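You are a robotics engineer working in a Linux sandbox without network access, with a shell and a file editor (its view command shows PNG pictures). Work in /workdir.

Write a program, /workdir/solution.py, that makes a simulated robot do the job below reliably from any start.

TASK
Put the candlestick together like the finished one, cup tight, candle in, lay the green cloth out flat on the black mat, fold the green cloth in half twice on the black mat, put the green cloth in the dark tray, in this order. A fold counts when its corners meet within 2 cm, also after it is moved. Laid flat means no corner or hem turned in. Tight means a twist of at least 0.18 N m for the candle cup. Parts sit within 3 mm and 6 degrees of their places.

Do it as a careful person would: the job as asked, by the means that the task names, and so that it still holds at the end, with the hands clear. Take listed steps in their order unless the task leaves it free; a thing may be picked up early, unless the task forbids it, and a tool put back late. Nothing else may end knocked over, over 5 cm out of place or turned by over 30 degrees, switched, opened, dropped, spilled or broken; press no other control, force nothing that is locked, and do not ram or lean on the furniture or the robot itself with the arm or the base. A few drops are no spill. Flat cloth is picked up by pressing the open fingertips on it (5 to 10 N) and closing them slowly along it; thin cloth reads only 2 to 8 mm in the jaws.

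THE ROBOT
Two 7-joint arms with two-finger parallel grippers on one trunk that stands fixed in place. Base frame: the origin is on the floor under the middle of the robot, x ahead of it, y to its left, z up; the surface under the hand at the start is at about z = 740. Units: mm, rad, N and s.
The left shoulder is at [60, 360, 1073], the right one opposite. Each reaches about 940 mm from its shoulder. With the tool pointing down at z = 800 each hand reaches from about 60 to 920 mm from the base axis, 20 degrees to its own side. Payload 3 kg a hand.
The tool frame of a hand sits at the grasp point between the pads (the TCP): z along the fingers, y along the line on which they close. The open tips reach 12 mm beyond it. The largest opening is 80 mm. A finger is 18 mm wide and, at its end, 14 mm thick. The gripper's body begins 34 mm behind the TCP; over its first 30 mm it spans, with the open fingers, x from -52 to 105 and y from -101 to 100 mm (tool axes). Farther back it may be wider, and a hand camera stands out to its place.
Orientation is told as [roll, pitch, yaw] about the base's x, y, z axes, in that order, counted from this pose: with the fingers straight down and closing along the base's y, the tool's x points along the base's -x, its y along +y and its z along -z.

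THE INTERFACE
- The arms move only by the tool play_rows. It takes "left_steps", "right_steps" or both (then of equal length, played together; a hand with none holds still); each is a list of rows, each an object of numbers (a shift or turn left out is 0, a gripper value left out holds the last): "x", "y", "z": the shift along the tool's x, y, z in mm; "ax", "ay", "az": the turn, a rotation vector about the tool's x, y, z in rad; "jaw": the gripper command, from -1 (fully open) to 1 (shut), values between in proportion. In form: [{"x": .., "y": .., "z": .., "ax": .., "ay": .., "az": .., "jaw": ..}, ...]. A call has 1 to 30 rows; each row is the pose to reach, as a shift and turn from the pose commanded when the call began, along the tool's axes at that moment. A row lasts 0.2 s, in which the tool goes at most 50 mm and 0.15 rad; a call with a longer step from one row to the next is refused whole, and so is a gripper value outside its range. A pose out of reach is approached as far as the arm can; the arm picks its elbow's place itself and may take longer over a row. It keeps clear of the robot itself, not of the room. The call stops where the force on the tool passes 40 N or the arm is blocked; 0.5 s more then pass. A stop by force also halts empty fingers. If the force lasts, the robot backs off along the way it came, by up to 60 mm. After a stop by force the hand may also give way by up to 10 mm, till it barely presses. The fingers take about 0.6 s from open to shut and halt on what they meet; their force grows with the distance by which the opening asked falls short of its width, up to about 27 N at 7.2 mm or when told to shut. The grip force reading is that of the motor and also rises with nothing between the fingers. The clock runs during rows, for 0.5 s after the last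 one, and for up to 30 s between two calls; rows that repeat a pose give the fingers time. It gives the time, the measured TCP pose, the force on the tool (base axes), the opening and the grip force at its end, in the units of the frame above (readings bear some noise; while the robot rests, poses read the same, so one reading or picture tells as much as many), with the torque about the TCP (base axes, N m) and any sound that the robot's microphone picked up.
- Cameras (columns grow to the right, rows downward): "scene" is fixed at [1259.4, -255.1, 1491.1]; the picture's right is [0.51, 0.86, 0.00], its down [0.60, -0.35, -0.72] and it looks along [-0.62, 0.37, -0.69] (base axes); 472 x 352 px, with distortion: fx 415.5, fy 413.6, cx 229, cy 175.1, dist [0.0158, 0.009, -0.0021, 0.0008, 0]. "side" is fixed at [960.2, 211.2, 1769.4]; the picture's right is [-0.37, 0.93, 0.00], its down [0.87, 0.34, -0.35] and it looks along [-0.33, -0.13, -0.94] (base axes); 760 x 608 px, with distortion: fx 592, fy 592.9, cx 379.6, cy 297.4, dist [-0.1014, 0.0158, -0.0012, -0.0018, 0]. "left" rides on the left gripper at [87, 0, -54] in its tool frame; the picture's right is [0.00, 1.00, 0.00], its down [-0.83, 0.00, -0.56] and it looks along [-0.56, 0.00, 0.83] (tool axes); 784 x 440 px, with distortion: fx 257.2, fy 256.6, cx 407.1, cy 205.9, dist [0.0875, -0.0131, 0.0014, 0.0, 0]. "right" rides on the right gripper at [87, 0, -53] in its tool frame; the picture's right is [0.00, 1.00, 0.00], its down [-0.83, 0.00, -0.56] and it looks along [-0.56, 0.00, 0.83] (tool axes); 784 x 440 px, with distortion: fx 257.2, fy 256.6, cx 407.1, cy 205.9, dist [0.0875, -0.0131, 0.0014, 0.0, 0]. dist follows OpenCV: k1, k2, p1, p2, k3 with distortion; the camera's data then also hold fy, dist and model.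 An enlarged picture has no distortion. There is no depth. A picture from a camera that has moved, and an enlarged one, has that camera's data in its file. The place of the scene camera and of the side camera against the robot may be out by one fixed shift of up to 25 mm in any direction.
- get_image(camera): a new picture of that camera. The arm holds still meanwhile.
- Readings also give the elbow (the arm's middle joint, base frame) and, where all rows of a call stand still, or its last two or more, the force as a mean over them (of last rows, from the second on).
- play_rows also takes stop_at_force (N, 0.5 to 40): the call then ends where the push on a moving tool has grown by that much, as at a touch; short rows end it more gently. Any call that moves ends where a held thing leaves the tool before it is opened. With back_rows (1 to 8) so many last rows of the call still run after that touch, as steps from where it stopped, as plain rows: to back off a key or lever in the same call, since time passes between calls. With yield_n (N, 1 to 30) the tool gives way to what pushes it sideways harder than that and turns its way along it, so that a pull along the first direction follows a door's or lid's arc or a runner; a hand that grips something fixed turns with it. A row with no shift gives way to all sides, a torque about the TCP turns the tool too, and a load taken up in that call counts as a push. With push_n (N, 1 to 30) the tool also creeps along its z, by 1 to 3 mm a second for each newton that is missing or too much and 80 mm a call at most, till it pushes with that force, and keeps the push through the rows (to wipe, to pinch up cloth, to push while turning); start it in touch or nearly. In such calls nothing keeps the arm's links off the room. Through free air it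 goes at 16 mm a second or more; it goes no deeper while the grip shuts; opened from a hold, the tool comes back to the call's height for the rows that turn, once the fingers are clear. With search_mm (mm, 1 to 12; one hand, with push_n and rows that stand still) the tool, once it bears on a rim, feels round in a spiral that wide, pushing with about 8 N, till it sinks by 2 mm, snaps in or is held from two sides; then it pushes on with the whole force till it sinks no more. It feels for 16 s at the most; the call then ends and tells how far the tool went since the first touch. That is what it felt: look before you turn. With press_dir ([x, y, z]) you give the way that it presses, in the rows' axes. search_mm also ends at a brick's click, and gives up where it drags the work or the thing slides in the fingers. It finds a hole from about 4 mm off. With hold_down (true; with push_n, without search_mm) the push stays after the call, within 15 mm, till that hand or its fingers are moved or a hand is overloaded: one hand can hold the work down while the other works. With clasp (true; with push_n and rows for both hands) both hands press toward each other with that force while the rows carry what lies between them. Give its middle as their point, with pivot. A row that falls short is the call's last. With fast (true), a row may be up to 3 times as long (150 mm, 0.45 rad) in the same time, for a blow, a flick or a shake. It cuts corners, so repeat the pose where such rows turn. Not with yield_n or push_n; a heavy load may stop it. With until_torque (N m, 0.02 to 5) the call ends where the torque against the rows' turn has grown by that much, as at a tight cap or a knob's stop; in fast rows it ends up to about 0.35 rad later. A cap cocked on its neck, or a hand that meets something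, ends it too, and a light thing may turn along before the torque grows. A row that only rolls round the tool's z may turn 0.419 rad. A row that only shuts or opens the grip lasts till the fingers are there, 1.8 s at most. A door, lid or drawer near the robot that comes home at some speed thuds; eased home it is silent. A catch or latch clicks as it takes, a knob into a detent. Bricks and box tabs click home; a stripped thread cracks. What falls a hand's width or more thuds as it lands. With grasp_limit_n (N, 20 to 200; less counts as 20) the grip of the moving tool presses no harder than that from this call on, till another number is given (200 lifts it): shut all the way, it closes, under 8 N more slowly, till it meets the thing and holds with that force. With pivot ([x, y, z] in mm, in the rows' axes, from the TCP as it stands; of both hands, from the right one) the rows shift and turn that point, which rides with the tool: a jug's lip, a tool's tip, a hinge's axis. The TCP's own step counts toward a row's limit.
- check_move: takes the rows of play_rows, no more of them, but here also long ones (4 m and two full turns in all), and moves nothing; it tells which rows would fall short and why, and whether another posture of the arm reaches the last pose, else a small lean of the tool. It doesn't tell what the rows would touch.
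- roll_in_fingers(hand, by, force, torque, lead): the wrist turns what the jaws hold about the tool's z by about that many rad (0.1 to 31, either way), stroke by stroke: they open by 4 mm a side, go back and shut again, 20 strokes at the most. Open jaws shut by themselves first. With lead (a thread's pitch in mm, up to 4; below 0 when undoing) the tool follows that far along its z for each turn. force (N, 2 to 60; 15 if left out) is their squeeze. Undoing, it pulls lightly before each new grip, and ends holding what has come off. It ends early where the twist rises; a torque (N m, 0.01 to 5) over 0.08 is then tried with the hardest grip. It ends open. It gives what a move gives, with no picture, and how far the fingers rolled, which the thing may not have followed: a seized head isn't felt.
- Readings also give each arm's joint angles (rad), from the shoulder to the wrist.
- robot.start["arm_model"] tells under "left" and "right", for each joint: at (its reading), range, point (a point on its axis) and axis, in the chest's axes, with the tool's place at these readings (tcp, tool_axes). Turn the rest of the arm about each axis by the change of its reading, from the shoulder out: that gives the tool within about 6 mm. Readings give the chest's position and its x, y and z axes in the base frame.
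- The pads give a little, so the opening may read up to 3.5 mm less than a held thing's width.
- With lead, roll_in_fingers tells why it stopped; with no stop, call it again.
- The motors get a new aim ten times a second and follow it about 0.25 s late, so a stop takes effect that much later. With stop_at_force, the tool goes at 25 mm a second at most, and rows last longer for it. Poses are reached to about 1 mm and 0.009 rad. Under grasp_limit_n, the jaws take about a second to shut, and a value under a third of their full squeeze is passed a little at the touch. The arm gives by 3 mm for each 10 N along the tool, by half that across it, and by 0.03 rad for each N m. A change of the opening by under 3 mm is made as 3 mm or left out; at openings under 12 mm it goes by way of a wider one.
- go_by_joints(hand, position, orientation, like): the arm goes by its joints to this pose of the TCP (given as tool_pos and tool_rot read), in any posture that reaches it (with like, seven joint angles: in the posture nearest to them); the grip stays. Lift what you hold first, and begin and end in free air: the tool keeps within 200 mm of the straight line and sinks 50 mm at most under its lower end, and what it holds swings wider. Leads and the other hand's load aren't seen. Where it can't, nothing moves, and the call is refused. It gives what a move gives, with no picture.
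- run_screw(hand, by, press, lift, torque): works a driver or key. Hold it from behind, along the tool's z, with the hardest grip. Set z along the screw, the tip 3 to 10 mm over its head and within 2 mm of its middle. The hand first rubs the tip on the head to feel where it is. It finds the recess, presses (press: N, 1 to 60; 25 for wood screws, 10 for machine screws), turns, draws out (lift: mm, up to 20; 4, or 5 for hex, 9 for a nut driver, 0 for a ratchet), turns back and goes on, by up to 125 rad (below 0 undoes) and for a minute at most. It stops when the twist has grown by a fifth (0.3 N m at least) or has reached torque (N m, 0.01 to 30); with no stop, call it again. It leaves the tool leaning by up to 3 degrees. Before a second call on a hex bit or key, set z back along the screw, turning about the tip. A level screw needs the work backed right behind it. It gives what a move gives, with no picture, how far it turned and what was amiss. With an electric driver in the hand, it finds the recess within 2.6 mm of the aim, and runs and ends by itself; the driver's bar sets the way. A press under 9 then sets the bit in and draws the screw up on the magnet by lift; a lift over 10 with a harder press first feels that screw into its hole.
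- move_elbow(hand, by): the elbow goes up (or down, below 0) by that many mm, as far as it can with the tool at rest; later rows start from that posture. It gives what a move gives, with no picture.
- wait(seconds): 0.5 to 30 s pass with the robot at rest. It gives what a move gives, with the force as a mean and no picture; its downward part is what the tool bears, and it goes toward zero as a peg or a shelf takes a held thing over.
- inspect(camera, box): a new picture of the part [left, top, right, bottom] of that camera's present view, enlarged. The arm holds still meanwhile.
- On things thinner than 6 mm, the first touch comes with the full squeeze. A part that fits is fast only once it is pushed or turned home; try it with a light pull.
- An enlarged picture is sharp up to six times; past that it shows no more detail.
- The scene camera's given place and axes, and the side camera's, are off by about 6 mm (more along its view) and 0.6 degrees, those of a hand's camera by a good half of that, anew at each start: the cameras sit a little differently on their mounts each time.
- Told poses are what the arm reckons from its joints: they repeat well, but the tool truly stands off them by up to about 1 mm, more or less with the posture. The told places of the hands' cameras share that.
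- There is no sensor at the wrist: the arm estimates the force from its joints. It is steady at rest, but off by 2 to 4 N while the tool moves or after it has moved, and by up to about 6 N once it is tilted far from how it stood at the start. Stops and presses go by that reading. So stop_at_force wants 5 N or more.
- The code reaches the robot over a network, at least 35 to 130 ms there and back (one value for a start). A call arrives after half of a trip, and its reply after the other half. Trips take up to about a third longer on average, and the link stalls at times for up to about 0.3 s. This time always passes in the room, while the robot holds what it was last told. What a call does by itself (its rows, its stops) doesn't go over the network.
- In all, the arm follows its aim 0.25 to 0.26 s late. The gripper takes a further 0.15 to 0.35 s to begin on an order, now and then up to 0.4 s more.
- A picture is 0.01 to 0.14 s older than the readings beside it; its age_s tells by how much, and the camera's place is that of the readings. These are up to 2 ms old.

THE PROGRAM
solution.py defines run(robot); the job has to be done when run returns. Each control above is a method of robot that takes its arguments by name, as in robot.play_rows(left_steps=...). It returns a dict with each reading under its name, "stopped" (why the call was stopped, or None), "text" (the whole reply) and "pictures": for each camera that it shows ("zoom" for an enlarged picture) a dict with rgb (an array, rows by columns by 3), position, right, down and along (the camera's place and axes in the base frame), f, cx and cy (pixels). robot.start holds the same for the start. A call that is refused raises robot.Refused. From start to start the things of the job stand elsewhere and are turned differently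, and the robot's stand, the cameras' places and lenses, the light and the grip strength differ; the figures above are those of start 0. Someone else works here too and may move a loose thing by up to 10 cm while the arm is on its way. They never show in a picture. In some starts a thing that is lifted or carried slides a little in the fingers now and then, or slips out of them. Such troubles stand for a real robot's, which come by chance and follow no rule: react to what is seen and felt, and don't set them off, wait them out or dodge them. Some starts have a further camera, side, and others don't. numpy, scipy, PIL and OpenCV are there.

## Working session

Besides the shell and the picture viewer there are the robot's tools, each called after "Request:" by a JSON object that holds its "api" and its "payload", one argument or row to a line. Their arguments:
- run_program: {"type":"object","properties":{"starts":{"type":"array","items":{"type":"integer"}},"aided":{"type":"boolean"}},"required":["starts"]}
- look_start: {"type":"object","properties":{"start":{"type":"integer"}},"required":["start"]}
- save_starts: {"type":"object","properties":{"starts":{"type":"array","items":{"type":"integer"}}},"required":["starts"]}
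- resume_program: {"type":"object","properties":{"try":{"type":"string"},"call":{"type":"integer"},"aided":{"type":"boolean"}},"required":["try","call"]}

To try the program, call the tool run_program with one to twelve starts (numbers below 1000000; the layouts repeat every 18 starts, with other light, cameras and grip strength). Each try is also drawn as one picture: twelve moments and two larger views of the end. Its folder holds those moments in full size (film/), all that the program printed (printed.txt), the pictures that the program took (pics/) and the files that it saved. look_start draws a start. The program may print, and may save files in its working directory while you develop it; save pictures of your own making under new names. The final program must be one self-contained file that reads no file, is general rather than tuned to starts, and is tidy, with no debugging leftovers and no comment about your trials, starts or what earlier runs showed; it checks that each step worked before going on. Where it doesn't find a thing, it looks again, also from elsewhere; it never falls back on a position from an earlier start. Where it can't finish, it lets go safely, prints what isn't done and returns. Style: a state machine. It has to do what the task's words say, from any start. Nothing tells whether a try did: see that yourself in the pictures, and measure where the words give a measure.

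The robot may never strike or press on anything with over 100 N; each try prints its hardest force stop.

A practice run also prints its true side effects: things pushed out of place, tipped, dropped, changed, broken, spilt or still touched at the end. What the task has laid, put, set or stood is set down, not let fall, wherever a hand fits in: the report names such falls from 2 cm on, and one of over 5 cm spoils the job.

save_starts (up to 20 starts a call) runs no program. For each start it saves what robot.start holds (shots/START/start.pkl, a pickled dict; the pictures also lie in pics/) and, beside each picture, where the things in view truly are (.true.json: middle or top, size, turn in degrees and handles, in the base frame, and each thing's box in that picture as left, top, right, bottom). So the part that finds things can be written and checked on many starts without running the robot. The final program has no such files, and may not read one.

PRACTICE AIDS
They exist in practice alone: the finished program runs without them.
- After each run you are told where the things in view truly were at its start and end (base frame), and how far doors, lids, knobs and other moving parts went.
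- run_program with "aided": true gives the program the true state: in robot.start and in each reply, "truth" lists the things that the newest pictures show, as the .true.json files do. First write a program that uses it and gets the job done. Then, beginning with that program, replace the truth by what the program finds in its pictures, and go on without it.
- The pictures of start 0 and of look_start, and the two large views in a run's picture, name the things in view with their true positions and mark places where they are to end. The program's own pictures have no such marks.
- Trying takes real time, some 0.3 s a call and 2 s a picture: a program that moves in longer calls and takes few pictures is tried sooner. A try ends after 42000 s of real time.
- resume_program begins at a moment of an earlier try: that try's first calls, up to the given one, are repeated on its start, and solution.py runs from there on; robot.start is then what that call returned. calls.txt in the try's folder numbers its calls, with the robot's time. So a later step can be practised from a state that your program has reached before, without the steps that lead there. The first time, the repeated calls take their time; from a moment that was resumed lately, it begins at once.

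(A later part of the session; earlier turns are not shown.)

```bash
cd /workdir; cat src/00_head.py src/10_geometry.py src/20_arms.py
```

```text
"""Put a candlestick together, then spread, fold and put away a cloth.

Lengths are in mm, angles in rad, all in the robot's base frame.  The file holds, in this order: poses and
cameras, the arms, seeing the table, keeping clear of things, the candlestick, the cloth, and the state machine.
"""
import collections
import contextlib
import dataclasses
import enum
import functools
import itertools
import math
from dataclasses import dataclass

import cv2
import numpy as np
from scipy import ndimage
from scipy.optimize import least_squares, linear_sum_assignment
from scipy.spatial import ConvexHull, KDTree
from scipy.spatial.transform import Rotation
from scipy.stats import siegelslopes

HANDS = ("left", "right")
SHOULDER = {"left": np.array([60.0, 360.0, 1073.0]), "right": np.array([60.0, -360.0, 1073.0])}
YAW_RANGE = {"left": (-3.35, 1.80), "right": (-1.80, 3.35)}  # about the way from the shoulder to the hand
ARM_SPAN = 719.0  # shoulder to wrist, stretched out
UPPER_ARM, FOREARM = 327.0, 393.0
WRIST_BACK, WRIST_ASIDE = 207.0, 88.0  # the wrist joint, from the TCP
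TIP = 12.0  # the fingertips reach this far beyond the TCP
TABLE_GUESS = 740.0
MAT_THICKNESS = 2.0
TRAY_RIM, TRAY_FLOOR = 25.0, 5.0
CLOTH_SIDE, STRIPE_PITCH, STRIPE_WIDTH = 292.0, 48.7, 9.5
UP = np.array([0.0, 0.0, 1.0])
SQUARE = np.array([[-1.0, -1.0, 0.0], [1.0, -1.0, 0.0], [1.0, 1.0, 0.0], [-1.0, 1.0, 0.0]])
FINGERS_DOWN = np.diag([-1.0, 1.0, -1.0])


class Setback(Exception):
    """A step did not work; the state machine looks again and tries anew."""


# ---------------------------------------------------------------------------------------------------------------
# Poses and cameras
# ---------------------------------------------------------------------------------------------------------------

def norm(v):
    return float(np.linalg.norm(v))


def unit(v):
    return np.asarray(v, float) / max(norm(v), 1e-9)


def way(angle):
    return np.array([math.cos(angle), math.sin(angle)])


def angle_of(v):
    return math.atan2(v[1], v[0])


def wrap(angle, period=2 * math.pi):
    return (angle + period / 2) % period - period / 2


def left_of(v):
    return np.array([-v[1], v[0]])


def at(xy, z):
    """Points of the plane, put at a height."""
    xy = np.asarray(xy, float)[..., :2]
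    return np.concatenate([xy, np.broadcast_to(np.asarray(z, float)[..., None], xy.shape[:-1] + (1,))], -1)


def lean_turn(lean):
    return Rotation.from_rotvec([lean[1], -lean[0], 0.0]).as_matrix()


class Pose:
    """A tool pose: the TCP, the yaw (not wrapped) and the lean, a level vector toward which the fingers point."""

    def __init__(self, point, yaw=0.0, lean=(0.0, 0.0)):
        self.point = np.array(point, float)
        self.yaw = float(yaw)
        self.lean = np.array(lean, float)
        self.axes = lean_turn(self.lean) @ Rotation.from_euler("z", self.yaw).as_matrix() @ FINGERS_DOWN

    @classmethod
    def from_axes(cls, point, axes, yaw_near):
        lean = unit(axes[:2, 2]) * math.atan2(norm(axes[:2, 2]), -axes[2, 2])
        upright = lean_turn(lean).T @ axes @ FINGERS_DOWN
        return cls(point, yaw_near + wrap(angle_of(upright[:2, 0]) - yaw_near), lean)

    def to(self, point):
        return Pose(point, self.yaw, self.lean)

    def moved(self, shift):
        return self.to(self.point + shift)

    def at_height(self, z):
        return self.to(at(self.point, z))

    def turned(self, angle):
        return Pose(self.point, self.yaw + angle, self.lean)

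    def swung(self, angle):
        """Turned about the vertical, lean and all."""
        return Pose(self.point, self.yaw + angle, norm(self.lean) * way(angle_of(self.lean) + angle))

    def blend(self, other, share):
        pairs = ((self.point, other.point), (self.yaw, other.yaw), (self.lean, other.lean))
        return Pose(*(a + share * (b - a) for a, b in pairs))

    def angle_to(self, other):
        return abs(other.yaw - self.yaw) + norm(other.lean - self.lean)

    def place(self, points):
        """Tool coordinates to base coordinates."""
        return self.point + np.asarray(points) @ self.axes.T


def heading(hand, point):
    return angle_of(np.asarray(point)[:2] - SHOULDER[hand][:2])


def wrist_of(hand, pose):
    along = pose.axes[:, 2]
    back = pose.point - WRIST_BACK * along
    home = SHOULDER[hand] - back
    return back + WRIST_ASIDE * unit(home - (home @ along) * along)


def reach_left(hand, pose):
    """How much farther the arm could stretch in this pose."""
    return ARM_SPAN - norm(wrist_of(hand, pose) - SHOULDER[hand])


def yaw_allowed(hand, pose):
    low, high = YAW_RANGE[hand]
    return low <= pose.yaw - heading(hand, pose.point) <= high


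def drawn_in(hand, pose, spare=4.0):
    """The pose, moved level toward the shoulder as far as the reach demands."""
    inward = at(-3.0 * way(heading(hand, pose.point)), 0.0)
    nearer = (pose.moved(count * inward) for count in range(100))
    return next((pose for pose in nearer if reach_left(hand, pose) >= spare), pose)


def within_reach(hand, point, yaw, spare=8.0, most=0.7):
    """The pose at this point that leans outward no more than the reach demands, or None."""
    for tilt in np.arange(0.0, most + 1e-6, 0.025):
        pose = Pose(point, yaw, tilt * way(heading(hand, point)))
        if reach_left(hand, pose) >= spare:
            return pose
    return None


class View:
    """A picture with the camera that took it."""

    def __init__(self, picture, camera):
        self.camera = camera
        self.rgb = np.ascontiguousarray(picture["rgb"], np.uint8)
        self.told_position = np.array(picture["position"], float)
        told = np.array([picture["right"], picture["down"], picture["along"]], float).T
        self.told_axes = Rotation.from_matrix(told).as_matrix()
        self.focal = np.array([picture["f"], picture.get("fy", picture["f"])], float)
        self.middle = np.array([picture["cx"], picture["cy"]], float)
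        self.dist = np.array(picture.get("dist", np.zeros(5)), float)
        self.size = np.array(self.rgb.shape[1::-1])
        self.hidden = np.zeros(self.rgb.shape[:2], np.uint8)
        self.correct(np.zeros(6))

    def hsv(self):
        """Hue (degrees, red in the middle of -60 to 300), saturation and value of each pixel."""
        smooth = cv2.GaussianBlur(self.rgb.astype(np.float32) / 255, (0, 0), 0.8)
        hue, saturation, value = cv2.split(cv2.cvtColor(smooth, cv2.COLOR_RGB2HSV))
        return (hue + 60) % 360 - 60, saturation, value

    def tint(self):
        """Green over red, blue over green and the green itself, each as a share of the table top's."""
        red, green, blue = cv2.split(cv2.GaussianBlur(self.rgb.astype(np.float32), (0, 0), 0.7) + 2.0)
        maps = green / red, blue / green, green
        wood = (np.abs(maps[0] - 0.86) < 0.1) & (np.abs(maps[1] - 0.76) < 0.14) & (red > 60)
        usual = [np.median(values[wood]) for values in maps] if wood.mean() > 0.05 else (0.86, 0.76, 120.0)
        return tuple(values / level for values, level in zip(maps, usual))

    def paint(self, mask, points, value=1):
        """Draw a convex solid into a mask of this picture."""
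        pixels = self.project(points)
        pixels = pixels[pixels[:, 0] > -1e4]
        if len(pixels) > 2:
            cv2.fillConvexPoly(mask, cv2.convexHull(np.round(pixels * 16).astype(np.int32)), value, shift=4)
        return mask

    def correct(self, error):
        """Allow for the camera's seat on its mount: a shift and a turn, in the camera's axes."""
        self.position = self.told_position + self.told_axes @ error[:3]
        self.axes = self.told_axes @ Rotation.from_rotvec(error[3:]).as_matrix()
        return self

    def project(self, points):
        """Pixels of points; those behind or far beside the camera land outside the picture."""
        local = (np.asarray(points, float) - self.position) @ self.axes
        depth = np.maximum(local[..., 2], 1e-3)
        x, y = local[..., 0] / depth, local[..., 1] / depth
        r2 = x * x + y * y
        k1, k2, p1, p2, k3 = self.dist
        gain = 1 + r2 * (k1 + r2 * (k2 + r2 * k3))
        bent = np.stack([x * gain + 2 * p1 * x * y + p2 * (r2 + 2 * x * x),
                         y * gain + p1 * (r2 + 2 * y * y) + 2 * p2 * x * y], -1)
        return np.where((r2 < 4.0)[..., None], bent * self.focal + self.middle, -1e4)

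    def sees(self, points, border=2.0):
        """Which points lie in the picture and not behind a hand."""
        pixels = self.project(points)
        inside = np.all((pixels >= border) & (pixels <= self.size - 1 - border), -1)
        index = np.clip(pixels, 0, self.size - 1).astype(int)
        return inside & (self.hidden[index[..., 1], index[..., 0]] == 0)

    def on_plane(self, pixels, z):
        """Where the rays through these pixels meet the level plane at z."""
        flat = (np.asarray(pixels, float).reshape(-1, 1, 2) - self.middle) / self.focal
        flat = cv2.undistortPoints(flat, np.eye(3), self.dist).reshape(-1, 2)
        rays = at(flat, 1.0) @ self.axes.T
        return self.position + rays * ((z - self.position[2]) / np.minimum(rays[:, 2], -1e-3))[:, None]

    def sample(self, points, image=None):
        """The picture's values (or those of a map made from it) at a 2-D array of points."""
        pixels = self.project(points).astype(np.float32)
        image = self.rgb if image is None else np.asarray(image, np.float32)
        return cv2.remap(image, pixels[..., 0], pixels[..., 1], cv2.INTER_LINEAR)


class Grid:
    """A patch of the table as an array: rows along x, columns along y."""

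    def __init__(self, low, high, cell):
        self.low, self.cell = np.array(low, float), cell
        steps = [np.arange(a, b, cell) for a, b in zip(low, high)]
        self.xy = np.stack(np.meshgrid(*steps, indexing="ij"), -1)
        self.shape = self.xy.shape[:2]

    def lookup(self, array, points, outside=0):
        index = np.round((np.asarray(points)[..., :2] - self.low) / self.cell).astype(int)
        inside = np.all((index >= 0) & (index < self.shape), -1)
        index = np.clip(index, 0, np.array(self.shape) - 1)
        return np.where(inside, array[index[..., 0], index[..., 1]], outside)

    def outline(self, mask):
        """The points round the largest patch of a mask, anticlockwise from above."""
        contours, _ = cv2.findContours(mask.astype(np.uint8), cv2.RETR_EXTERNAL, cv2.CHAIN_APPROX_NONE)
        contour = max(contours, key=cv2.contourArea)[:, 0, ::-1].astype(np.float32)
        turning = 1 if cv2.contourArea(contour, oriented=True) > 0 else -1
        return self.low + contour[::turning].astype(float) * self.cell


@dataclass
class Rectangle:
    """A level rectangle whose first axis is the one nearest to the base's x."""
    centre: np.ndarray
    size: np.ndarray
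    yaw: float

    @classmethod
    def around(cls, points):
        centre, size, degrees = cv2.minAreaRect(np.asarray(points, np.float32))
        yaw = wrap(math.radians(degrees), math.pi / 2)
        swapped = abs(wrap(math.radians(degrees) - yaw, math.pi)) > 1.0
        return cls(np.array(centre), np.array(size[::-1] if swapped else size), yaw)

    @property
    def axes(self):
        return np.array([way(self.yaw), left_of(way(self.yaw))])

    def place(self, local):
        return self.centre + np.asarray(local, float) @ self.axes

    def local(self, points):
        return (np.asarray(points, float)[..., :2] - self.centre) @ self.axes.T

    def corners(self):
        """Near right, far right, far left, near left."""
        return self.place(np.array([[-1, -1], [1, -1], [1, 1], [-1, 1]]) * self.size / 2)

    def outside(self, points):
        """How far points lie outside (below 0: inside)."""
        return np.max(np.abs(self.local(points)) - self.size / 2, -1)


def box_corners(x, y, z):
    return np.array(list(itertools.product(x, y, z)), float)


def hand_solids(opening):
    """A hand as convex solids, each given by its corners in the tool frame; the fingers come first."""
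    half = opening / 2
    finger = np.r_[box_corners((-10, 10), (half, half + 14), (-8, TIP)),
                   box_corners((-11, 11), (half + 4, half + 29), (-34, -24))]
    ring = np.array([way(angle) for angle in np.linspace(0, 2 * math.pi, 10, endpoint=False)])
    return [finger, finger * [1, -1, 1],
            box_corners((-22, 22), (-101, 101), (-100, -34)),
            box_corners((-52, -22), (-16, 16), (-78, -43)),
            box_corners((72, 105), (-15, 15), (-78, -44)),
            box_corners((22, 80), (-8, 8), (-100, -72)),
            box_corners((-25, 25), (0, 92), (-145, -110)),
            np.r_[at(46 * ring, -100), at(55 * ring, -210)]]


@functools.cache
def hand_skin(opening):
    """Points all over each solid of a hand."""
    return [filled(corners, 9.0) for corners in hand_solids(opening)]


def filled(corners, spacing):
    """Points all over a convex solid."""
    hull = ConvexHull(corners)
    points = [corners]
    for a, b, c in corners[hull.simplices]:
        count = math.ceil(max(norm(b - a), norm(c - a), norm(c - b)) / spacing)
        shares = np.array([(i, j) for i in range(count + 1) for j in range(count + 1 - i)]) / count
        points.append(a + shares @ np.array([b - a, c - a]))
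    points = np.concatenate(points)
    return points[np.unique(np.round(points / (0.7 * spacing)), axis=0, return_index=True)[1]]


# ---------------------------------------------------------------------------------------------------------------
# The arms
# ---------------------------------------------------------------------------------------------------------------

class Arms:
    """Moves the hands through poses given in the base frame, and takes pictures."""

    ROWS_PER_CALL = 30
    TURN_PER_ROW = 0.135
    ROLL_PER_ROW = 0.38

    def __init__(self, robot):
        self.robot = robot
        self.reading = robot.start
        self.fell_short = False
        self.camera_error = {hand: np.zeros(6) for hand in HANDS}
        self.aim = {hand: self.pose(hand) for hand in HANDS}
        self.unsure = dict.fromkeys(HANDS, False)

    def pose(self, hand):
        """The measured pose; the last joint tells how far the wrist is wound up."""
        point = self.reading[hand + "_tool_pos"]
        axes = Rotation.from_euler("xyz", self.reading[hand + "_tool_rot"]).as_matrix() @ FINGERS_DOWN
        wound = self.reading[hand + "_joint angles"][6]
        return Pose.from_axes(point, axes, heading(hand, point) + (wound if hand == "left" else -wound))

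    def width(self, hand):
        return self.reading[hand + "_width"]

    def force(self, hand):
        return np.array(self.reading[hand + "_ft_force"], float)

    def twist(self, hand):
        return self.reading[hand + "_torque"][2]

    def row(self, hand, pose, width):
        start = self.aim[hand]
        shift = start.axes.T @ (pose.point - start.point)
        turn = Rotation.from_matrix(start.axes.T @ pose.axes).as_rotvec()
        if norm(pose.lean - start.lean) < 1e-9:
            turn = np.array([0.0, 0.0, start.yaw - pose.yaw])
        elif abs(pose.yaw - start.yaw) > math.pi:
            turn *= 1 - 2 * math.pi / norm(turn)
        row = dict(zip(("x", "y", "z", "ax", "ay", "az"), map(float, np.r_[shift, turn])))
        if width is not None:
            row["jaw"] = float(np.clip(1 - width / 40, -1, 1))
        return row

    def play(self, poses, widths=None, **options):
        """One call: for each hand a list of poses, one to a row, and maybe one of openings.  Tells why it stopped."""
        steps = {hand + "_steps": [self.row(hand, pose, widths[hand][i] if widths else None)
                                   for i, pose in enumerate(rows)] for hand, rows in poses.items()}
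        before = dict(self.aim)
        self.reading = self.robot.play_rows(**steps, **options)
        stopped = self.reading["stopped"]
        self.fell_short = "out of reach" in self.reading["text"]
        for hand, rows in poses.items():
            self.track_aim(hand, [before[hand]] + rows, stopped, "push_n" in options)
        return stopped

    def track_aim(self, hand, rows, stopped, pushed):
        """Rows count from the commanded pose, which is not told: follow it from the rows and the readings.

        A push leaves it deeper than the hand is; by how much shows after the next move through free air."""
        measured = self.pose(hand)
        free = norm(self.force(hand)) < 7.0
        if stopped or pushed or self.fell_short:
            self.aim[hand], self.unsure[hand] = measured, pushed and not stopped
        elif self.unsure[hand] and free and norm(rows[-1].point - rows[0].point) > 10.0:
            self.aim[hand], self.unsure[hand] = measured, False
        else:
            astray = norm(measured.point - rows[-1].point) > 4.0 or rows[-1].angle_to(measured) > 0.05
            self.aim[hand] = rows[-1].blend(measured, free * (0.6 if astray else 0.25))

    def follow(self, paths, step=40.0, width=None, rest=0, **options):
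        """Go through waypoints, both hands in step.  Tells why it stopped, or None."""
        rows = {hand: [] for hand in paths}
        here = {hand: self.aim[hand] for hand in paths}
        for leg in zip(*paths.values()):
            goals = dict(zip(paths, leg))
            count = max(self.rows_needed(here[hand], goals[hand], step) for hand in paths)
            for hand in paths:
                rows[hand] += [here[hand].blend(goals[hand], (i + 1) / count) for i in range(count)]
            here = goals
        rows = {hand: poses + poses[-1:] * rest for hand, poses in rows.items()}
        total = len(next(iter(rows.values())))
        first = 0
        while first < total:
            last = self.end_of_call(rows, first, total)
            part = {hand: poses[first:last] for hand, poses in rows.items()}
            widths = None if width is None else {hand: [width] * (last - first) for hand in paths}
            if any(self.rows_needed(self.aim[hand], part[hand][0], 46.0, 0.148) > 1 for hand in paths):
                stopped = self.follow({hand: part[hand][:1] for hand in paths}, min(step, 30.0), width, **options)
                last = first + 1
            else:
                stopped = self.play(part, widths, **options)
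            if stopped:
                return stopped
            first = last
        return None

    def rows_needed(self, start, goal, step, turn=TURN_PER_ROW):
        only_rolls = norm(goal.point - start.point) < 1e-6 and norm(goal.lean - start.lean) < 1e-9
        turns = start.angle_to(goal) / (self.ROLL_PER_ROW + 1e-6 if only_rolls else turn)
        return max(1, math.ceil(max(norm(goal.point - start.point) / step, turns) - 1e-6))

    def end_of_call(self, rows, first, total):
        """A call takes 30 rows and well under half a turn."""
        last = first + 1
        while last < min(total, first + self.ROWS_PER_CALL) and all(
                self.aim[hand].angle_to(poses[last]) < 2.9 for hand, poses in rows.items()):
            last += 1
        return last

    def can_follow(self, paths):
        """Whether the robot reckons that it can go through these waypoints."""
        rows = {hand: [] for hand in paths}
        here = {hand: self.aim[hand] for hand in paths}
        for leg in zip(*paths.values()):
            goals = dict(zip(paths, leg))
            count = max(self.rows_needed(here[hand], goals[hand], 600.0, 1.2) for hand in paths)
            for hand in paths:
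                rows[hand] += [self.row(hand, here[hand].blend(goals[hand], (i + 1) / count), None)
                               for i in range(count)]
            here = goals
        try:
            reply = self.robot.check_move(**{hand + "_steps": steps for hand, steps in rows.items()})
        except self.robot.Refused:
            return False
        return "would fall short" not in reply["text"]

    def move(self, hand, *poses, **options):
        return self.follow({hand: poses}, **options)

    def roll(self, hand, angle, per_row=ROLL_PER_ROW, **options):
        """Turn a hand about its own axis, in one call."""
        count = max(1, math.ceil(abs(angle) / per_row))
        return self.play({hand: [self.aim[hand].turned(angle * (k + 1) / count) for k in range(count)]}, **options)

    def centre(self, hand, offset, xy):
        """Bring a point that rides with the tool over a place, going by the readings."""
        for _ in range(3):
            miss = xy - self.pose(hand).place(offset)[:2]
            if norm(miss) > 0.45:
                self.move(hand, self.aim[hand].moved(at(0.85 * miss, 0.0)))

    def jaws(self, width, *hands, **options):
        """Open or shut the jaws; a call that ends early, as when soft things give, is repeated."""
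        for _ in range(4):
            if not self.play({hand: [self.aim[hand]] for hand in hands}, {hand: [width] for hand in hands}, **options):
                return

    def wait(self, seconds):
        self.reading = self.robot.wait(seconds=seconds)

    def view(self, picture, camera):
        view = View(picture, camera).correct(self.camera_error[camera])
        for hand in HANDS:
            solids = hand_skin(4 * round(self.width(hand) / 4))
            for points in solids[:3] if hand == camera else solids:
                view.paint(view.hidden, self.pose(hand).place(points))
        margin = 2 * int(view.focal[0] / 60) + 1
        view.hidden = cv2.dilate(view.hidden, np.ones((margin, margin), np.uint8))
        return view

    def look(self, camera):
        return self.view(self.robot.get_image(camera=camera)["pictures"][camera], camera)

    def lens(self, hand):
        """The hand's camera as it stands now, without a new picture."""
        start = self.robot.start
        view = View(start["pictures"][hand], hand)
        axes = Rotation.from_euler("xyz", start[hand + "_tool_rot"]).as_matrix() @ FINGERS_DOWN
        pose = self.pose(hand)
        view.told_position = pose.place(axes.T @ (view.told_position - start[hand + "_tool_pos"]))
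        view.told_axes = pose.axes @ axes.T @ view.told_axes
        return view.correct(self.camera_error[hand])

    def zoom(self, hand, points):
        """An enlarged picture from the hand's camera that takes in these points."""
        lens = self.lens(hand)
        pixels = np.clip(lens.project(points).reshape(-1, 2), 0, lens.size)
        low, high = pixels.min(0), pixels.max(0)
        size = lens.size * np.clip(np.max((high - low) / lens.size), 1 / 6, 0.95)
        corner = np.clip((low + high - size) / 2, 0, lens.size - size)
        box = [int(v) for v in np.r_[corner, corner + size]]
        return self.view(self.robot.inspect(camera=hand, box=box)["pictures"]["zoom"], hand)
```

```bash
cd /workdir; cat src/30_table.py src/40_parts.py
```

```text
# ---------------------------------------------------------------------------------------------------------------
# Seeing the table: colours, the mat, the tray and the cloth
# ---------------------------------------------------------------------------------------------------------------

def green(view):
    hue, saturation, value = view.hsv
    return (hue > 100) & (hue < 178) & (saturation > 0.2) & (saturation * value > 0.03)


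def black(view):
    _, saturation, value = view.hsv
    return (saturation * value < 0.06) & (value < 0.36)


def brown(view):
    green_share, blue_share, _ = view.tint
    return closed((green_share < 1.0) & (blue_share > 1.15 * green_share), 2)


def disc(radius):
    size = 2 * int(round(radius)) + 1
    return cv2.getStructuringElement(cv2.MORPH_ELLIPSE, (size, size))


def opened(mask, radius):
    return cv2.morphologyEx(mask.astype(np.uint8), cv2.MORPH_OPEN, disc(radius)) > 0


def closed(mask, radius):
    return cv2.morphologyEx(mask.astype(np.uint8), cv2.MORPH_CLOSE, disc(radius)) > 0


def grown(mask, radius):
    return cv2.dilate(mask.astype(np.uint8), disc(radius)) > 0


def patches(mask):
    """The connected patches of a mask, largest first."""
    count, labels, stats, _ = cv2.connectedComponentsWithStats(mask.astype(np.uint8))
    return [labels == k for k in sorted(range(1, count), key=lambda k: -stats[k, cv2.CC_STAT_AREA])[:40]]


def seen_as(colour, views, grid, z):
    """The cells of a level plane that have this colour in most of the views that show them."""
    points = at(grid.xy, z)
    shown = np.array([view.sees(points) for view in views])
    votes = np.array([view.sample(points, colour(view)) for view in views])
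    return (votes * shown).sum(0) > 0.5 * shown.sum(0)


def cloth_pixels(view):
    """Green, with the white stripes that lie between or beside it."""
    hue, saturation, value = view.hsv
    body = opened(green(view), 1)
    reach = view.focal[0] * 16.0 / (view.position[2] - TABLE_GUESS)
    gap = cv2.distanceTransform((~body).astype(np.uint8), cv2.DIST_L2, 3)
    mat_level = value[black(view) & (gap > reach) & (gap < 3 * reach)]
    bright = value > 1.6 * (np.median(mat_level) if len(mat_level) > 50 else 0.2)
    stripes = bright & ((saturation < 0.17) | ((hue > 55) & (hue < 190))) & (gap < reach)
    return closed(body | stripes, max(1, reach / 8)) & (view.hidden == 0)


def find_mat(views, table_z):
    """The large black square, roughly; None if no view shows it."""
    grid = Grid((350, -700), (1250, 700), 3.0)
    dark = seen_as(lambda view: black(view) | cloth_pixels(view), views, grid, table_z + MAT_THICKNESS)
    for patch in patches(opened(ndimage.binary_fill_holes(dark), 8)):
        mat = Rectangle.around(grid.xy[patch])
        if 250 < mat.size.min() and mat.size.max() < 520 and patch.sum() * grid.cell ** 2 > 0.8 * mat.size.prod():
            return mat
    return None


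def mat_edge_pixels(view, mat, table_z, reach):
    """Pixels on the mat's edges, each with the number of its edge and the height of the rim that shows."""
    found = []
    offsets = np.linspace(-reach - 3, reach + 3, 61)
    corners = mat.corners()
    for edge in range(4):
        start, end = corners[edge], corners[(edge + 1) % 4]
        outward = -left_of(unit(end - start))
        z = table_z + (0.0 if (view.position[:2] - start) @ outward > 0 else MAT_THICKNESS)
        feet = start + np.linspace(0.04, 0.96, 24)[:, None] * (end - start)
        points = at(feet[:, None] + offsets[:, None] * outward, z)
        levels = ndimage.uniform_filter1d(view.sample(points, view.rgb[..., 0]), 3, axis=1)
        for line, level, shown in zip(points, levels, view.sees(points, 6).all(1)):
            inside, outside = level[:6].mean(), level[-6:].mean()
            bright = level > (inside + outside) / 2
            steps = np.flatnonzero(np.diff(bright))
            if shown and inside < 85 and outside > 1.7 * inside and len(steps) == 1:
                k = steps[0]
                share = ((inside + outside) / 2 - level[k]) / (level[k + 1] - level[k])
                found.append((*view.project(line[k] + share * (line[k + 1] - line[k])), edge, z))
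    return np.array(found).reshape(-1, 4)


def fit_mat_and_cameras(views, mat, table_z):
    """The mat's edges must coincide in all views: that tells how each hand's camera sits on its mount."""
    spread = np.array([3.0, 3.0, 3.0, 0.006, 0.006, 0.006])

    def unpack(x):
        return Rectangle(x[:2], x[2:4], x[4] / 200), {hand: x[5 + 6 * k:11 + 6 * k] * spread
                                                      for k, hand in enumerate(HANDS)}

    def misses(x, marks):
        rectangle, errors = unpack(x)
        parts = [0.3 * x[5:]]
        for view, mark in zip(views, marks):
            if len(mark):
                local = rectangle.local(view.correct(errors[view.camera]).on_plane(mark[:, :2], mark[:, 3]))
                edge = mark[:, 2].astype(int)
                axis, sign = (edge + 1) % 2, np.array([-1, 1, 1, -1])[edge]
                parts.append(sign * local[np.arange(len(edge)), axis] - rectangle.size[axis] / 2)
        return np.concatenate(parts)

    x = np.r_[mat.centre, mat.size, mat.yaw * 200, np.zeros(12)]
    for reach in (16.0, 6.0, 3.0):
        marks = [mat_edge_pixels(view, unpack(x)[0], table_z, reach) for view in views]
        x = least_squares(misses, x, args=(marks,), loss="soft_l1", f_scale=0.4).x
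        rest = misses(x, marks)[12:]
    mat, errors = unpack(x)
    for view in views:
        view.correct(errors[view.camera])
    if len(rest) < 100 or np.median(np.abs(rest)) > 1.0:
        raise Setback("the mat's edges do not agree between the pictures")
    return mat, errors


def find_tray(views, table_z):
    """The rim of the dark tray, or None.  Only steep views count, for its floor shines in the others."""
    grid = Grid((450, -700), (1150, 800), 2.5)
    points = at(grid.xy, table_z + TRAY_RIM)
    shown = np.array([view.sees(points) & (np.linalg.norm(grid.xy - view.position[:2], axis=-1) < 480.0)
                      for view in views])
    votes = np.array([view.sample(points, brown(view)) > 0.5 for view in views]) & shown
    dark = ndimage.binary_fill_holes(votes.sum(0) > 0.7 * shown.sum(0))
    for patch in patches(opened(dark, 10)):
        tray = Rectangle.around(grid.xy[patch])
        if 190 < tray.size.min() and tray.size.max() < 260 and patch.sum() * grid.cell ** 2 > 0.9 * tray.size.prod():
            return tray
    return None


def map_table(views, mat, grid, table_z):
    """Where the table is, and how high things may stand on it: all space is solid that no view looks through."""
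    bare = []
    for view in views:
        green_share, blue_share, _ = view.tint
        wood = (np.abs(green_share - 1.0) < 0.09) & (blue_share > 0.86) & (blue_share < 1.3)
        mask = view.paint(wood.astype(np.uint8), at(grid.xy[mat.outside(grid.xy) < 3.0], table_z))
        bare.append(opened(mask | cloth_pixels(view), 2) & (view.hidden == 0))

    def looked_through(points):
        pixels = [np.clip(view.project(points), 0, view.size - 1).round().astype(int) for view in views]
        return sum(view.sees(points) & mask[spots[..., 1], spots[..., 0]]
                   for view, mask, spots in zip(views, bare, pixels))

    free = looked_through(at(grid.xy, table_z))
    wood = patches(opened(free > 1, 2))[0]
    hull = cv2.convexHull(np.argwhere(wood)[:, ::-1].astype(np.int32))
    columns = np.flatnonzero(wood.any(0))
    fronts = grid.xy[wood.argmax(0)[columns], columns]
    slope, start = siegelslopes(*fronts.T)
    top = (cv2.fillConvexPoly(np.zeros(grid.shape, np.uint8), hull, 1) > 0) & (grid.xy @ [1.0, -slope] >= start)
    solid, heights = opened(top & (free == 0), 1), np.zeros(grid.shape)
    for height in np.arange(10.0, 290.0, 10.0):
        heights[solid] = height
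        solid[solid] = looked_through(at(grid.xy[solid], table_z + height)) == 0
    return top, heights


@dataclass
class Tip:
    """A point of the cloth's outline that is worth a pinch."""
    point: np.ndarray
    inward: np.ndarray
    sides: np.ndarray  # the ways in which the outline leaves it
    likeness: float  # how well it looks like one of the cloth's own corners, up to 1


class Shape:
    """The cloth from above."""

    @classmethod
    def seen_in(cls, view, z, around):
        """The cloth near a place, or None."""
        grid = Grid(around - 330, around + 330, 1.0)
        found = patches(opened(closed(view.sample(at(grid.xy, z), cloth_pixels(view)) > 0.5, 2), 1.5))
        return cls(view, z, grid, found[0]) if found and found[0].sum() > 3000 else None

    def __init__(self, view, z, grid, mask):
        self.grid, points = grid, at(grid.xy, z)
        self.mask = ndimage.binary_fill_holes(mask)
        self.shown = view.sees(points)
        self.outline = self.grid.outline(self.mask)
        self.area = float(self.mask.sum())
        self.centre = self.grid.xy[self.mask].mean(0)
        colour = view.sample(points).astype(float) + 1
        paleness = colour[..., 0] / colour[..., 1]
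        self.stripes = self.mask & (paleness > (np.percentile(paleness[self.mask], 35) + 1) / 2)

    @property
    def whole(self):
        return bool(self.shown[grown(self.mask, 3)].all())

    def covers(self, points):
        return self.grid.lookup(self.mask, points, False)

    def corners(self):
        """The outline's points nearest to the corners of the rectangle round it."""
        return [self.outline[np.argmin(np.linalg.norm(self.outline - corner, axis=1))]
                for corner in Rectangle.around(self.outline).corners()]

    def meeting_points(self):
        """Taken as four-sided: where its edges would meet, and how far the cloth stays short of each such point."""
        frame, points, gaps = Rectangle.around(self.outline), [], []
        local = frame.local(self.outline)
        for signs in SQUARE[:, :2]:
            inset = frame.size / 2 - local * signs
            edges = []
            for along, across in (inset.T, inset.T[::-1]):
                on_edge = (along > 35.0) & (along < 110.0) & (across < 35.0)
                edges.append(np.polyfit(along[on_edge], across[on_edge], 1) if on_edge.sum() > 10 else np.zeros(2))
            (slope, start), (other_slope, other_start) = edges
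            meeting = np.linalg.lstsq([[-slope, 1.0], [1.0, -other_slope]], [start, other_start], rcond=None)[0]
            points.append(frame.place((frame.size / 2 - meeting) * signs))
            gaps.append((inset - meeting).sum(1).min() / math.sqrt(2))
        return np.array(points), np.array(gaps)

    def misfit(self, size):
        """By how many mm the outline departs from a rectangle of this size, in its sides, corners or area."""
        points, gaps = self.meeting_points()
        sides = np.linalg.norm(points - np.roll(points, -1, 0), axis=1)
        return max(np.abs(sides - np.tile(size, 2)).max(), 1.6 * gaps.max(),
                   1.5 * abs(self.area - math.prod(size)) / sum(size))

    def corner_faults(self):
        """Taken as the open cloth: by about how many mm it is turned in at each corner, going by the hems' lengths,
        by how blunt the corner is and by its stripes."""
        corners, tips = np.array(self.corners()), self.tips()
        short = CLOTH_SIDE - np.linalg.norm(corners - np.roll(corners, -1, 0), axis=1)
        likeness = np.array([max((tip.likeness for tip in tips if norm(tip.point - corner) < 15.0), default=0.0)
                             for corner in corners])
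        return np.max([short, np.roll(short, 1), 1.5 * self.meeting_points()[1], 24.0 * (1.0 - likeness)], 0)

    def tips(self, bluntest=2.45):
        ring = ndimage.gaussian_filter1d(self.outline, 1.5, axis=0, mode="wrap")
        back, ahead = np.roll(ring, 22, 0) - ring, np.roll(ring, -22, 0) - ring
        angles = np.arctan2(ahead[:, 0] * back[:, 1] - ahead[:, 1] * back[:, 0], (back * ahead).sum(1)) % (2 * math.pi)
        sharpest = ndimage.minimum_filter1d(angles, 25, mode="wrap")
        tips = []
        for k in np.flatnonzero((angles == sharpest) & (angles < bluntest)):
            around = np.roll(self.outline, 50 - k, 0)[:101]
            if self.grid.lookup(self.shown, around[50] + 8 * box_corners((-1, 1), (-1, 1), (0,))[:, :2]).all():
                near = around[40:61]
                point = near[np.argmin(near @ (unit(back[k]) + unit(ahead[k])))]
                sides = np.array([unit(around[80:92].mean(0) - around[55:62].mean(0)),
                                  unit(around[9:21].mean(0) - around[39:46].mean(0))])
                tips.append(Tip(point, unit(sides.sum(0)), sides, self.corner_likeness(point, sides)))
        return tips

    def hem_ends(self, tip):
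        """How far the outline runs straight on from a tip: a point near the end of each long run."""
        ring = np.roll(self.outline, -np.argmin(np.linalg.norm(self.outline - tip.point, axis=1)), 0) - tip.point
        ends = []
        for turning in (1, -1):
            run = ring[::turning]
            straight = [k for k in range(40, min(len(run) // 2, 330), 4) if norm(run[k]) < CLOTH_SIDE
                        and np.abs(run[:k] @ left_of(unit(run[k]))).max() < 8.0]
            if straight and norm(run[straight[-1]]) > 175.0:
                along = unit(run[straight[-1]])
                for back in (30.0, 70.0):
                    point = tip.point + run[np.argmin(np.abs(run[:straight[-1]] @ along - norm(run[straight[-1]]) + back))]
                    ends.append(Tip(point, turning * left_of(along), np.array([along, -along]), 0.0))
        return ends

    def weave(self, point):
        """The direction of the threads near a point, up to a quarter turn."""
        slopes = np.gradient(ndimage.gaussian_filter(self.stripes.astype(float), 2.0))
        slope = slopes[0] + 1j * slopes[1]
        weight = np.exp(-((self.grid.xy - point) ** 2).sum(-1) / 35.0 ** 2) * ~grown(~self.mask, 4)
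        return float(np.angle((weight * slope ** 4 / (np.abs(slope) ** 2 + 1e-9)).sum()) / 4)

    def corner_likeness(self, point, sides):
        """A true corner is square, and the stripes run along one of its hems at their proper distances."""
        along, across = np.meshgrid(np.arange(4.0, 46.0, 2.0), np.arange(1.0, 66.0, 1.0))
        best = 0.0
        for first, second in (sides, sides[::-1]):
            for slant in np.linspace(-0.2, 0.2, 5):
                spots = point + along[..., None] * first + (across + slant * along)[..., None] * second
                inside = self.covers(spots)
                seen = self.grid.lookup(self.stripes, spots, False)
                for start, scale in itertools.product((0.0, STRIPE_WIDTH), (0.86, 0.93, 1.0, 1.06)):
                    due = (across / scale + start) % STRIPE_PITCH < STRIPE_WIDTH
                    due &= inside & (across > 1.5 * start)
                    overlap = 2 * (seen & due).sum() / (seen.sum() + due.sum() + 1)
                    best = max(best, overlap * min(1.0, inside.mean() + 0.1))
        return best * math.exp(-(sides[0] @ sides[1] / 0.55) ** 2)


# ---------------------------------------------------------------------------------------------------------------
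# Seeing the candlestick's parts
# ---------------------------------------------------------------------------------------------------------------

def ramp(values, low, high):
    return np.clip((values - low) / (high - low), 0.0, 1.0)


def brass(view):
    """From 0 to 1: yellower than the table, or a highlight."""
    green_share, blue_share, brightness = view.tint
    return np.maximum(ramp(blue_share, 0.86, 0.6), ramp(green_share, 1.04, 1.09) * ramp(brightness, 1.3, 1.55))


def wax(view):
    green_share, blue_share, _ = view.tint
    return ramp(green_share, 0.8, 0.45) * ramp(blue_share, 0.65, 0.82)


@functools.lru_cache(maxsize=40)
def blurred(colour, view, pixels):
    return cv2.GaussianBlur(colour(view), (0, 0), pixels)


@dataclass(frozen=True)
class Part:
    """A turned part."""
    name: str
    profile: tuple  # (height, radius) from the bottom up
    grip: float  # the TCP's height over the part's bottom
    width: float  # between the fingers
    falls: tuple = ()  # the tilts at which it may come to rest after a fall
    waist: tuple = ()  # the grip and the width when it has fallen
    slack: float = 0.0  # set down so much short of a quarter turn, it still rocks upright
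    colour: object = brass

    @property
    def height(self):
        return self.profile[-1][0]

    @property
    def radius(self):
        return max(radius for _, radius in self.profile)

    @property
    def reversible(self):
        return self.profile[0][1] == self.profile[-1][1]


ON_SIDE, UPSIDE_DOWN = math.pi / 2, math.pi
FOOT = Part("foot", ((0, 46), (5, 46), (12, 36), (24, 12), (28, 12)), 122.0, 6.0)
BALL = Part("ball", ((0, 9), (3, 13.5), (8, 17), (13, 18), (18, 17), (23, 13.5), (26, 9)), 17.0, 35.0,
            (ON_SIDE - 0.15,), (16.0, 35.0), 0.4)
STEM = Part("stem", ((0, 12), (4, 12), (8, 8), (42, 8), (46, 12), (50, 12)), 47.0, 23.5,
            (ON_SIDE,), (28.0, 16.0), 0.16)
COLLAR = Part("collar", ((0, 9), (3, 14.5), (13, 14.5), (16, 9)), 15.0, 28.5, (ON_SIDE,), (14.0, 28.5), 0.5)
PAN = Part("drip pan", ((0, 10.5), (5, 14), (10.5, 27), (17, 27)), 16.0, 52.5, (UPSIDE_DOWN,), (11.5, 52.5), 0.16)
CUP = Part("cup", ((0, 8), (3, 8), (11.5, 14), (29, 13.2), (36.3, 15.5)), 28.0, 29.0,
           (ON_SIDE - 0.06, UPSIDE_DOWN), (23.0, 28.0), 0.22)
CANDLE = Part("candle", ((0, 10.5), (90, 10.5), (94, 5)), 80.0, 21.0, (ON_SIDE,), (68.0, 21.0), 0.04, wax)
PARTS = (FOOT, BALL, STEM, COLLAR, PAN, CUP, CANDLE)
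ROD_RADIUS, ROD_TOP, WICK_TOP = 3.0, 141.0, 100.0


def rings(profile, count):
    circle = np.array([way(angle) for angle in np.linspace(0, 2 * math.pi, count, endpoint=False)])
    return np.array([at(radius * circle, float(height)) for height, radius in profile])


class Stance:
    """How a part rests: the spot under its middle, and its lean, a level vector toward which its bottom points."""

    def __init__(self, part, spot, lean=(0.0, 0.0)):
        self.part, self.spot, self.lean = part, np.array(spot, float), np.array(lean, float)
        self.place, self.tilt = self.spot[:2], norm(self.lean)
        self.turn = lean_turn(self.lean)
        shape = rings(part.profile, 24) @ self.turn.T
        self.base = self.spot - at(self.turn[:2, 2] * part.height / 2, shape[..., 2].min())
        self.points = self.base + shape

    def on_axis(self, height):
        return self.base + height * self.turn[:, 2]

    def swung(self, angle):
        return Stance(self.part, self.spot, self.tilt * way(angle_of(self.lean) + angle))


def silhouette(view, stance):
    """Points on the outline of a part as a camera sees it, counted from its spot, and which way is out at each."""
    profile = stance.part.profile
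    points = rings(profile, 72)
    outward = at(rings([(0, 1)], 72)[0], 0.0)
    closed_profile = np.array([(profile[0][0], 0.0), *profile, (profile[-1][0], 0.0)], float)
    rise, spread = np.diff(closed_profile, axis=0).T
    normals = rise[:, None, None] * outward - spread[:, None, None] * UP
    eye = (view.position - stance.base) @ stance.turn
    facing = (normals * (eye - points[[0, *range(len(points))]])).sum(-1)
    round_about = np.cross(UP, outward)
    marks = [(points[i, k], round_about[k], unit(normals[i, k]) + unit(normals[i + 1, k]))
             for i, k in zip(*np.nonzero(facing[:-1] * facing[1:] < 0))
             if k % max(1, round(25.0 / profile[i][1])) == 0]
    for i, k in zip(*np.nonzero((facing * np.roll(facing, -1, 1))[1:-1] < 0)):
        low, high = points[i, k], points[i + 1, k]
        marks += [(low + share * (high - low), high - low, normals[i + 1, k])
                  for share in np.arange(1.0, norm(high - low), 3.0) / norm(high - low)]
    edge, tangents, hints = map(np.array, zip(*marks))
    out = np.cross(tangents, eye - edge)
    out *= (np.sign((out * hints).sum(1)) / np.linalg.norm(out, axis=1))[:, None]
    edge, out, points = stance.base + edge @ stance.turn.T, out @ stance.turn.T, stance.base + points @ stance.turn.T
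    mask = np.zeros(view.rgb.shape[:2], np.uint8)
    for pair in zip(points, points[1:]):
        view.paint(mask, np.concatenate(pair))
    clear = max(1.0, 2.0 * norm(eye) / view.focal[0])
    outer = view.sample((edge + clear * out)[None], mask)[0] < 0.5
    return edge[outer] - stance.spot, out[outer]


def agreement(view, colour, outline, spots, blur):
    """For each of these spots: how well the picture's colour edges follow the outline, up to 1; None if unseen."""
    offsets, out = outline
    shown = view.sees(spots.mean(0) + offsets, 4)
    if shown.sum() < max(8, 0.5 * len(shown)):
        return None
    pixel = norm(view.position - spots[0]) / view.focal[0]
    gap = max(blur, 1.3 * pixel)
    smooth = blurred(colour, view, round(0.5 * gap / pixel, 1))
    points = spots[:, None] + offsets[shown]
    return (view.sample(points - gap * out[shown], smooth) - view.sample(points + gap * out[shown], smooth)).mean(1)


def locate(views, stance, reach):
    """How well a part fits the pictures (up to 1) and where, looked for up to reach from where it is guessed."""
    lattice = at(np.array(list(itertools.product(range(-4, 5), repeat=2)), float), 0.0)
    outlines = [(view, silhouette(view, stance)) for view in views if view.sees(stance.spot + 5.0 * UP)]
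    spot, step = stance.spot, reach / 4
    while step > 0.06:
        spots = spot + step * lattice
        scores = [agreement(view, stance.part.colour, outline, spots, max(step, 0.8)) for view, outline in outlines]
        scores = [score for score in scores if score is not None]
        if not scores:
            return 0.0, stance
        mean = np.mean(scores, 0)
        spot, step = spots[np.argmax(mean)], step / 3
    return float(mean.max()), Stance(stance.part, spot, stance.lean)


def best_fit(views, stances, reach):
    return max((locate(views, stance, reach) for stance in stances), key=lambda fitted: fitted[0])


def locate_lying(views, stance, reach):
    """Like locate, for a part on its side that may point any way."""
    step = min(0.35, 14.0 / stance.part.height)
    fit, stance = best_fit(views, [stance.swung(angle) for angle in np.arange(0.0, 2 * math.pi, step)], reach)
    for step in (step / 3, step / 8):
        fit, stance = best_fit(views, [stance.swung(angle) for angle in (-step, 0.0, step, math.pi)], 2.0)
    return fit, stance


def locate_any_way_up(views, part, spot, reach):
    """Like locate, for a part that may have fallen over."""
    fits = [(locate if tilt in (0.0, UPSIDE_DOWN) else locate_lying)(views, Stance(part, spot, (tilt, 0.0)), reach)
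            for tilt in (0.0, *part.falls)]
    return max(fits, key=lambda fitted: fitted[0])


def thickest(grid, mask, z):
    """The spots where a mask is thicker than round about, the thickest first."""
    depth = ndimage.gaussian_filter(ndimage.distance_transform_edt(mask), 1.0)
    peaks = (depth == ndimage.maximum_filter(depth, 11)) & (depth > 2.0)
    return list(at(grid.xy[peaks][np.argsort(-depth[peaks])], z))


def find_parts(views, parts, table_z):
    """The stances of these parts within the right hand's reach; those not seen are left out."""
    grid = Grid((500, -750), (1050, 450), 2.0)
    points = at(grid.xy, table_z + 9.0)
    shown = np.array([view.sees(points) for view in views])
    near = np.linalg.norm(grid.xy - SHOULDER["right"][:2], axis=-1) < 940.0
    found = {}
    for colour in (brass, wax):
        wanted = [part for part in parts if part.colour is colour]
        votes = np.array([view.sample(points, closed(colour(view) > 0.6, 2)) for view in views]) * shown
        solid = ndimage.binary_fill_holes((votes.sum(0) > np.maximum(0.7 * shown.sum(0), 1.5)) & near)
        spots = thickest(grid, solid, table_z)[:14]
        fits = [[locate(views, Stance(part, spot), 6.0) for spot in spots] for part in wanted]
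        scores = np.array([[fit for fit, _ in row] for row in fits], ndmin=2)
        found.update({wanted[i]: fits[i][k][1] for i, k in zip(*linear_sum_assignment(scores, maximize=True))
                      if scores[i, k] > 0.58})
        while missing := [part for part in wanted if part not in found]:
            for stance in found.values():
                solid &= KDTree(filled(stance.points.reshape(-1, 3), 3.0)[:, :2]).query(grid.xy, 1, 0, 2, 4.0)[0] > 4.0
            spots = [at(grid.xy[patch].mean(0), table_z) for patch in patches(opened(solid, 2))[:4]]
            spots += [spot for spot in thickest(grid, solid, table_z)[:3]
                      if all(norm(spot - other) > 6.0 for other in spots)]
            fit, stance = max((locate_any_way_up(views, part, spot, 6.0) for part in missing for spot in spots),
                              key=lambda fitted: fitted[0], default=(0.0, None))
            if fit < 0.42:
                break
            found[stance.part] = stance
    return found
```

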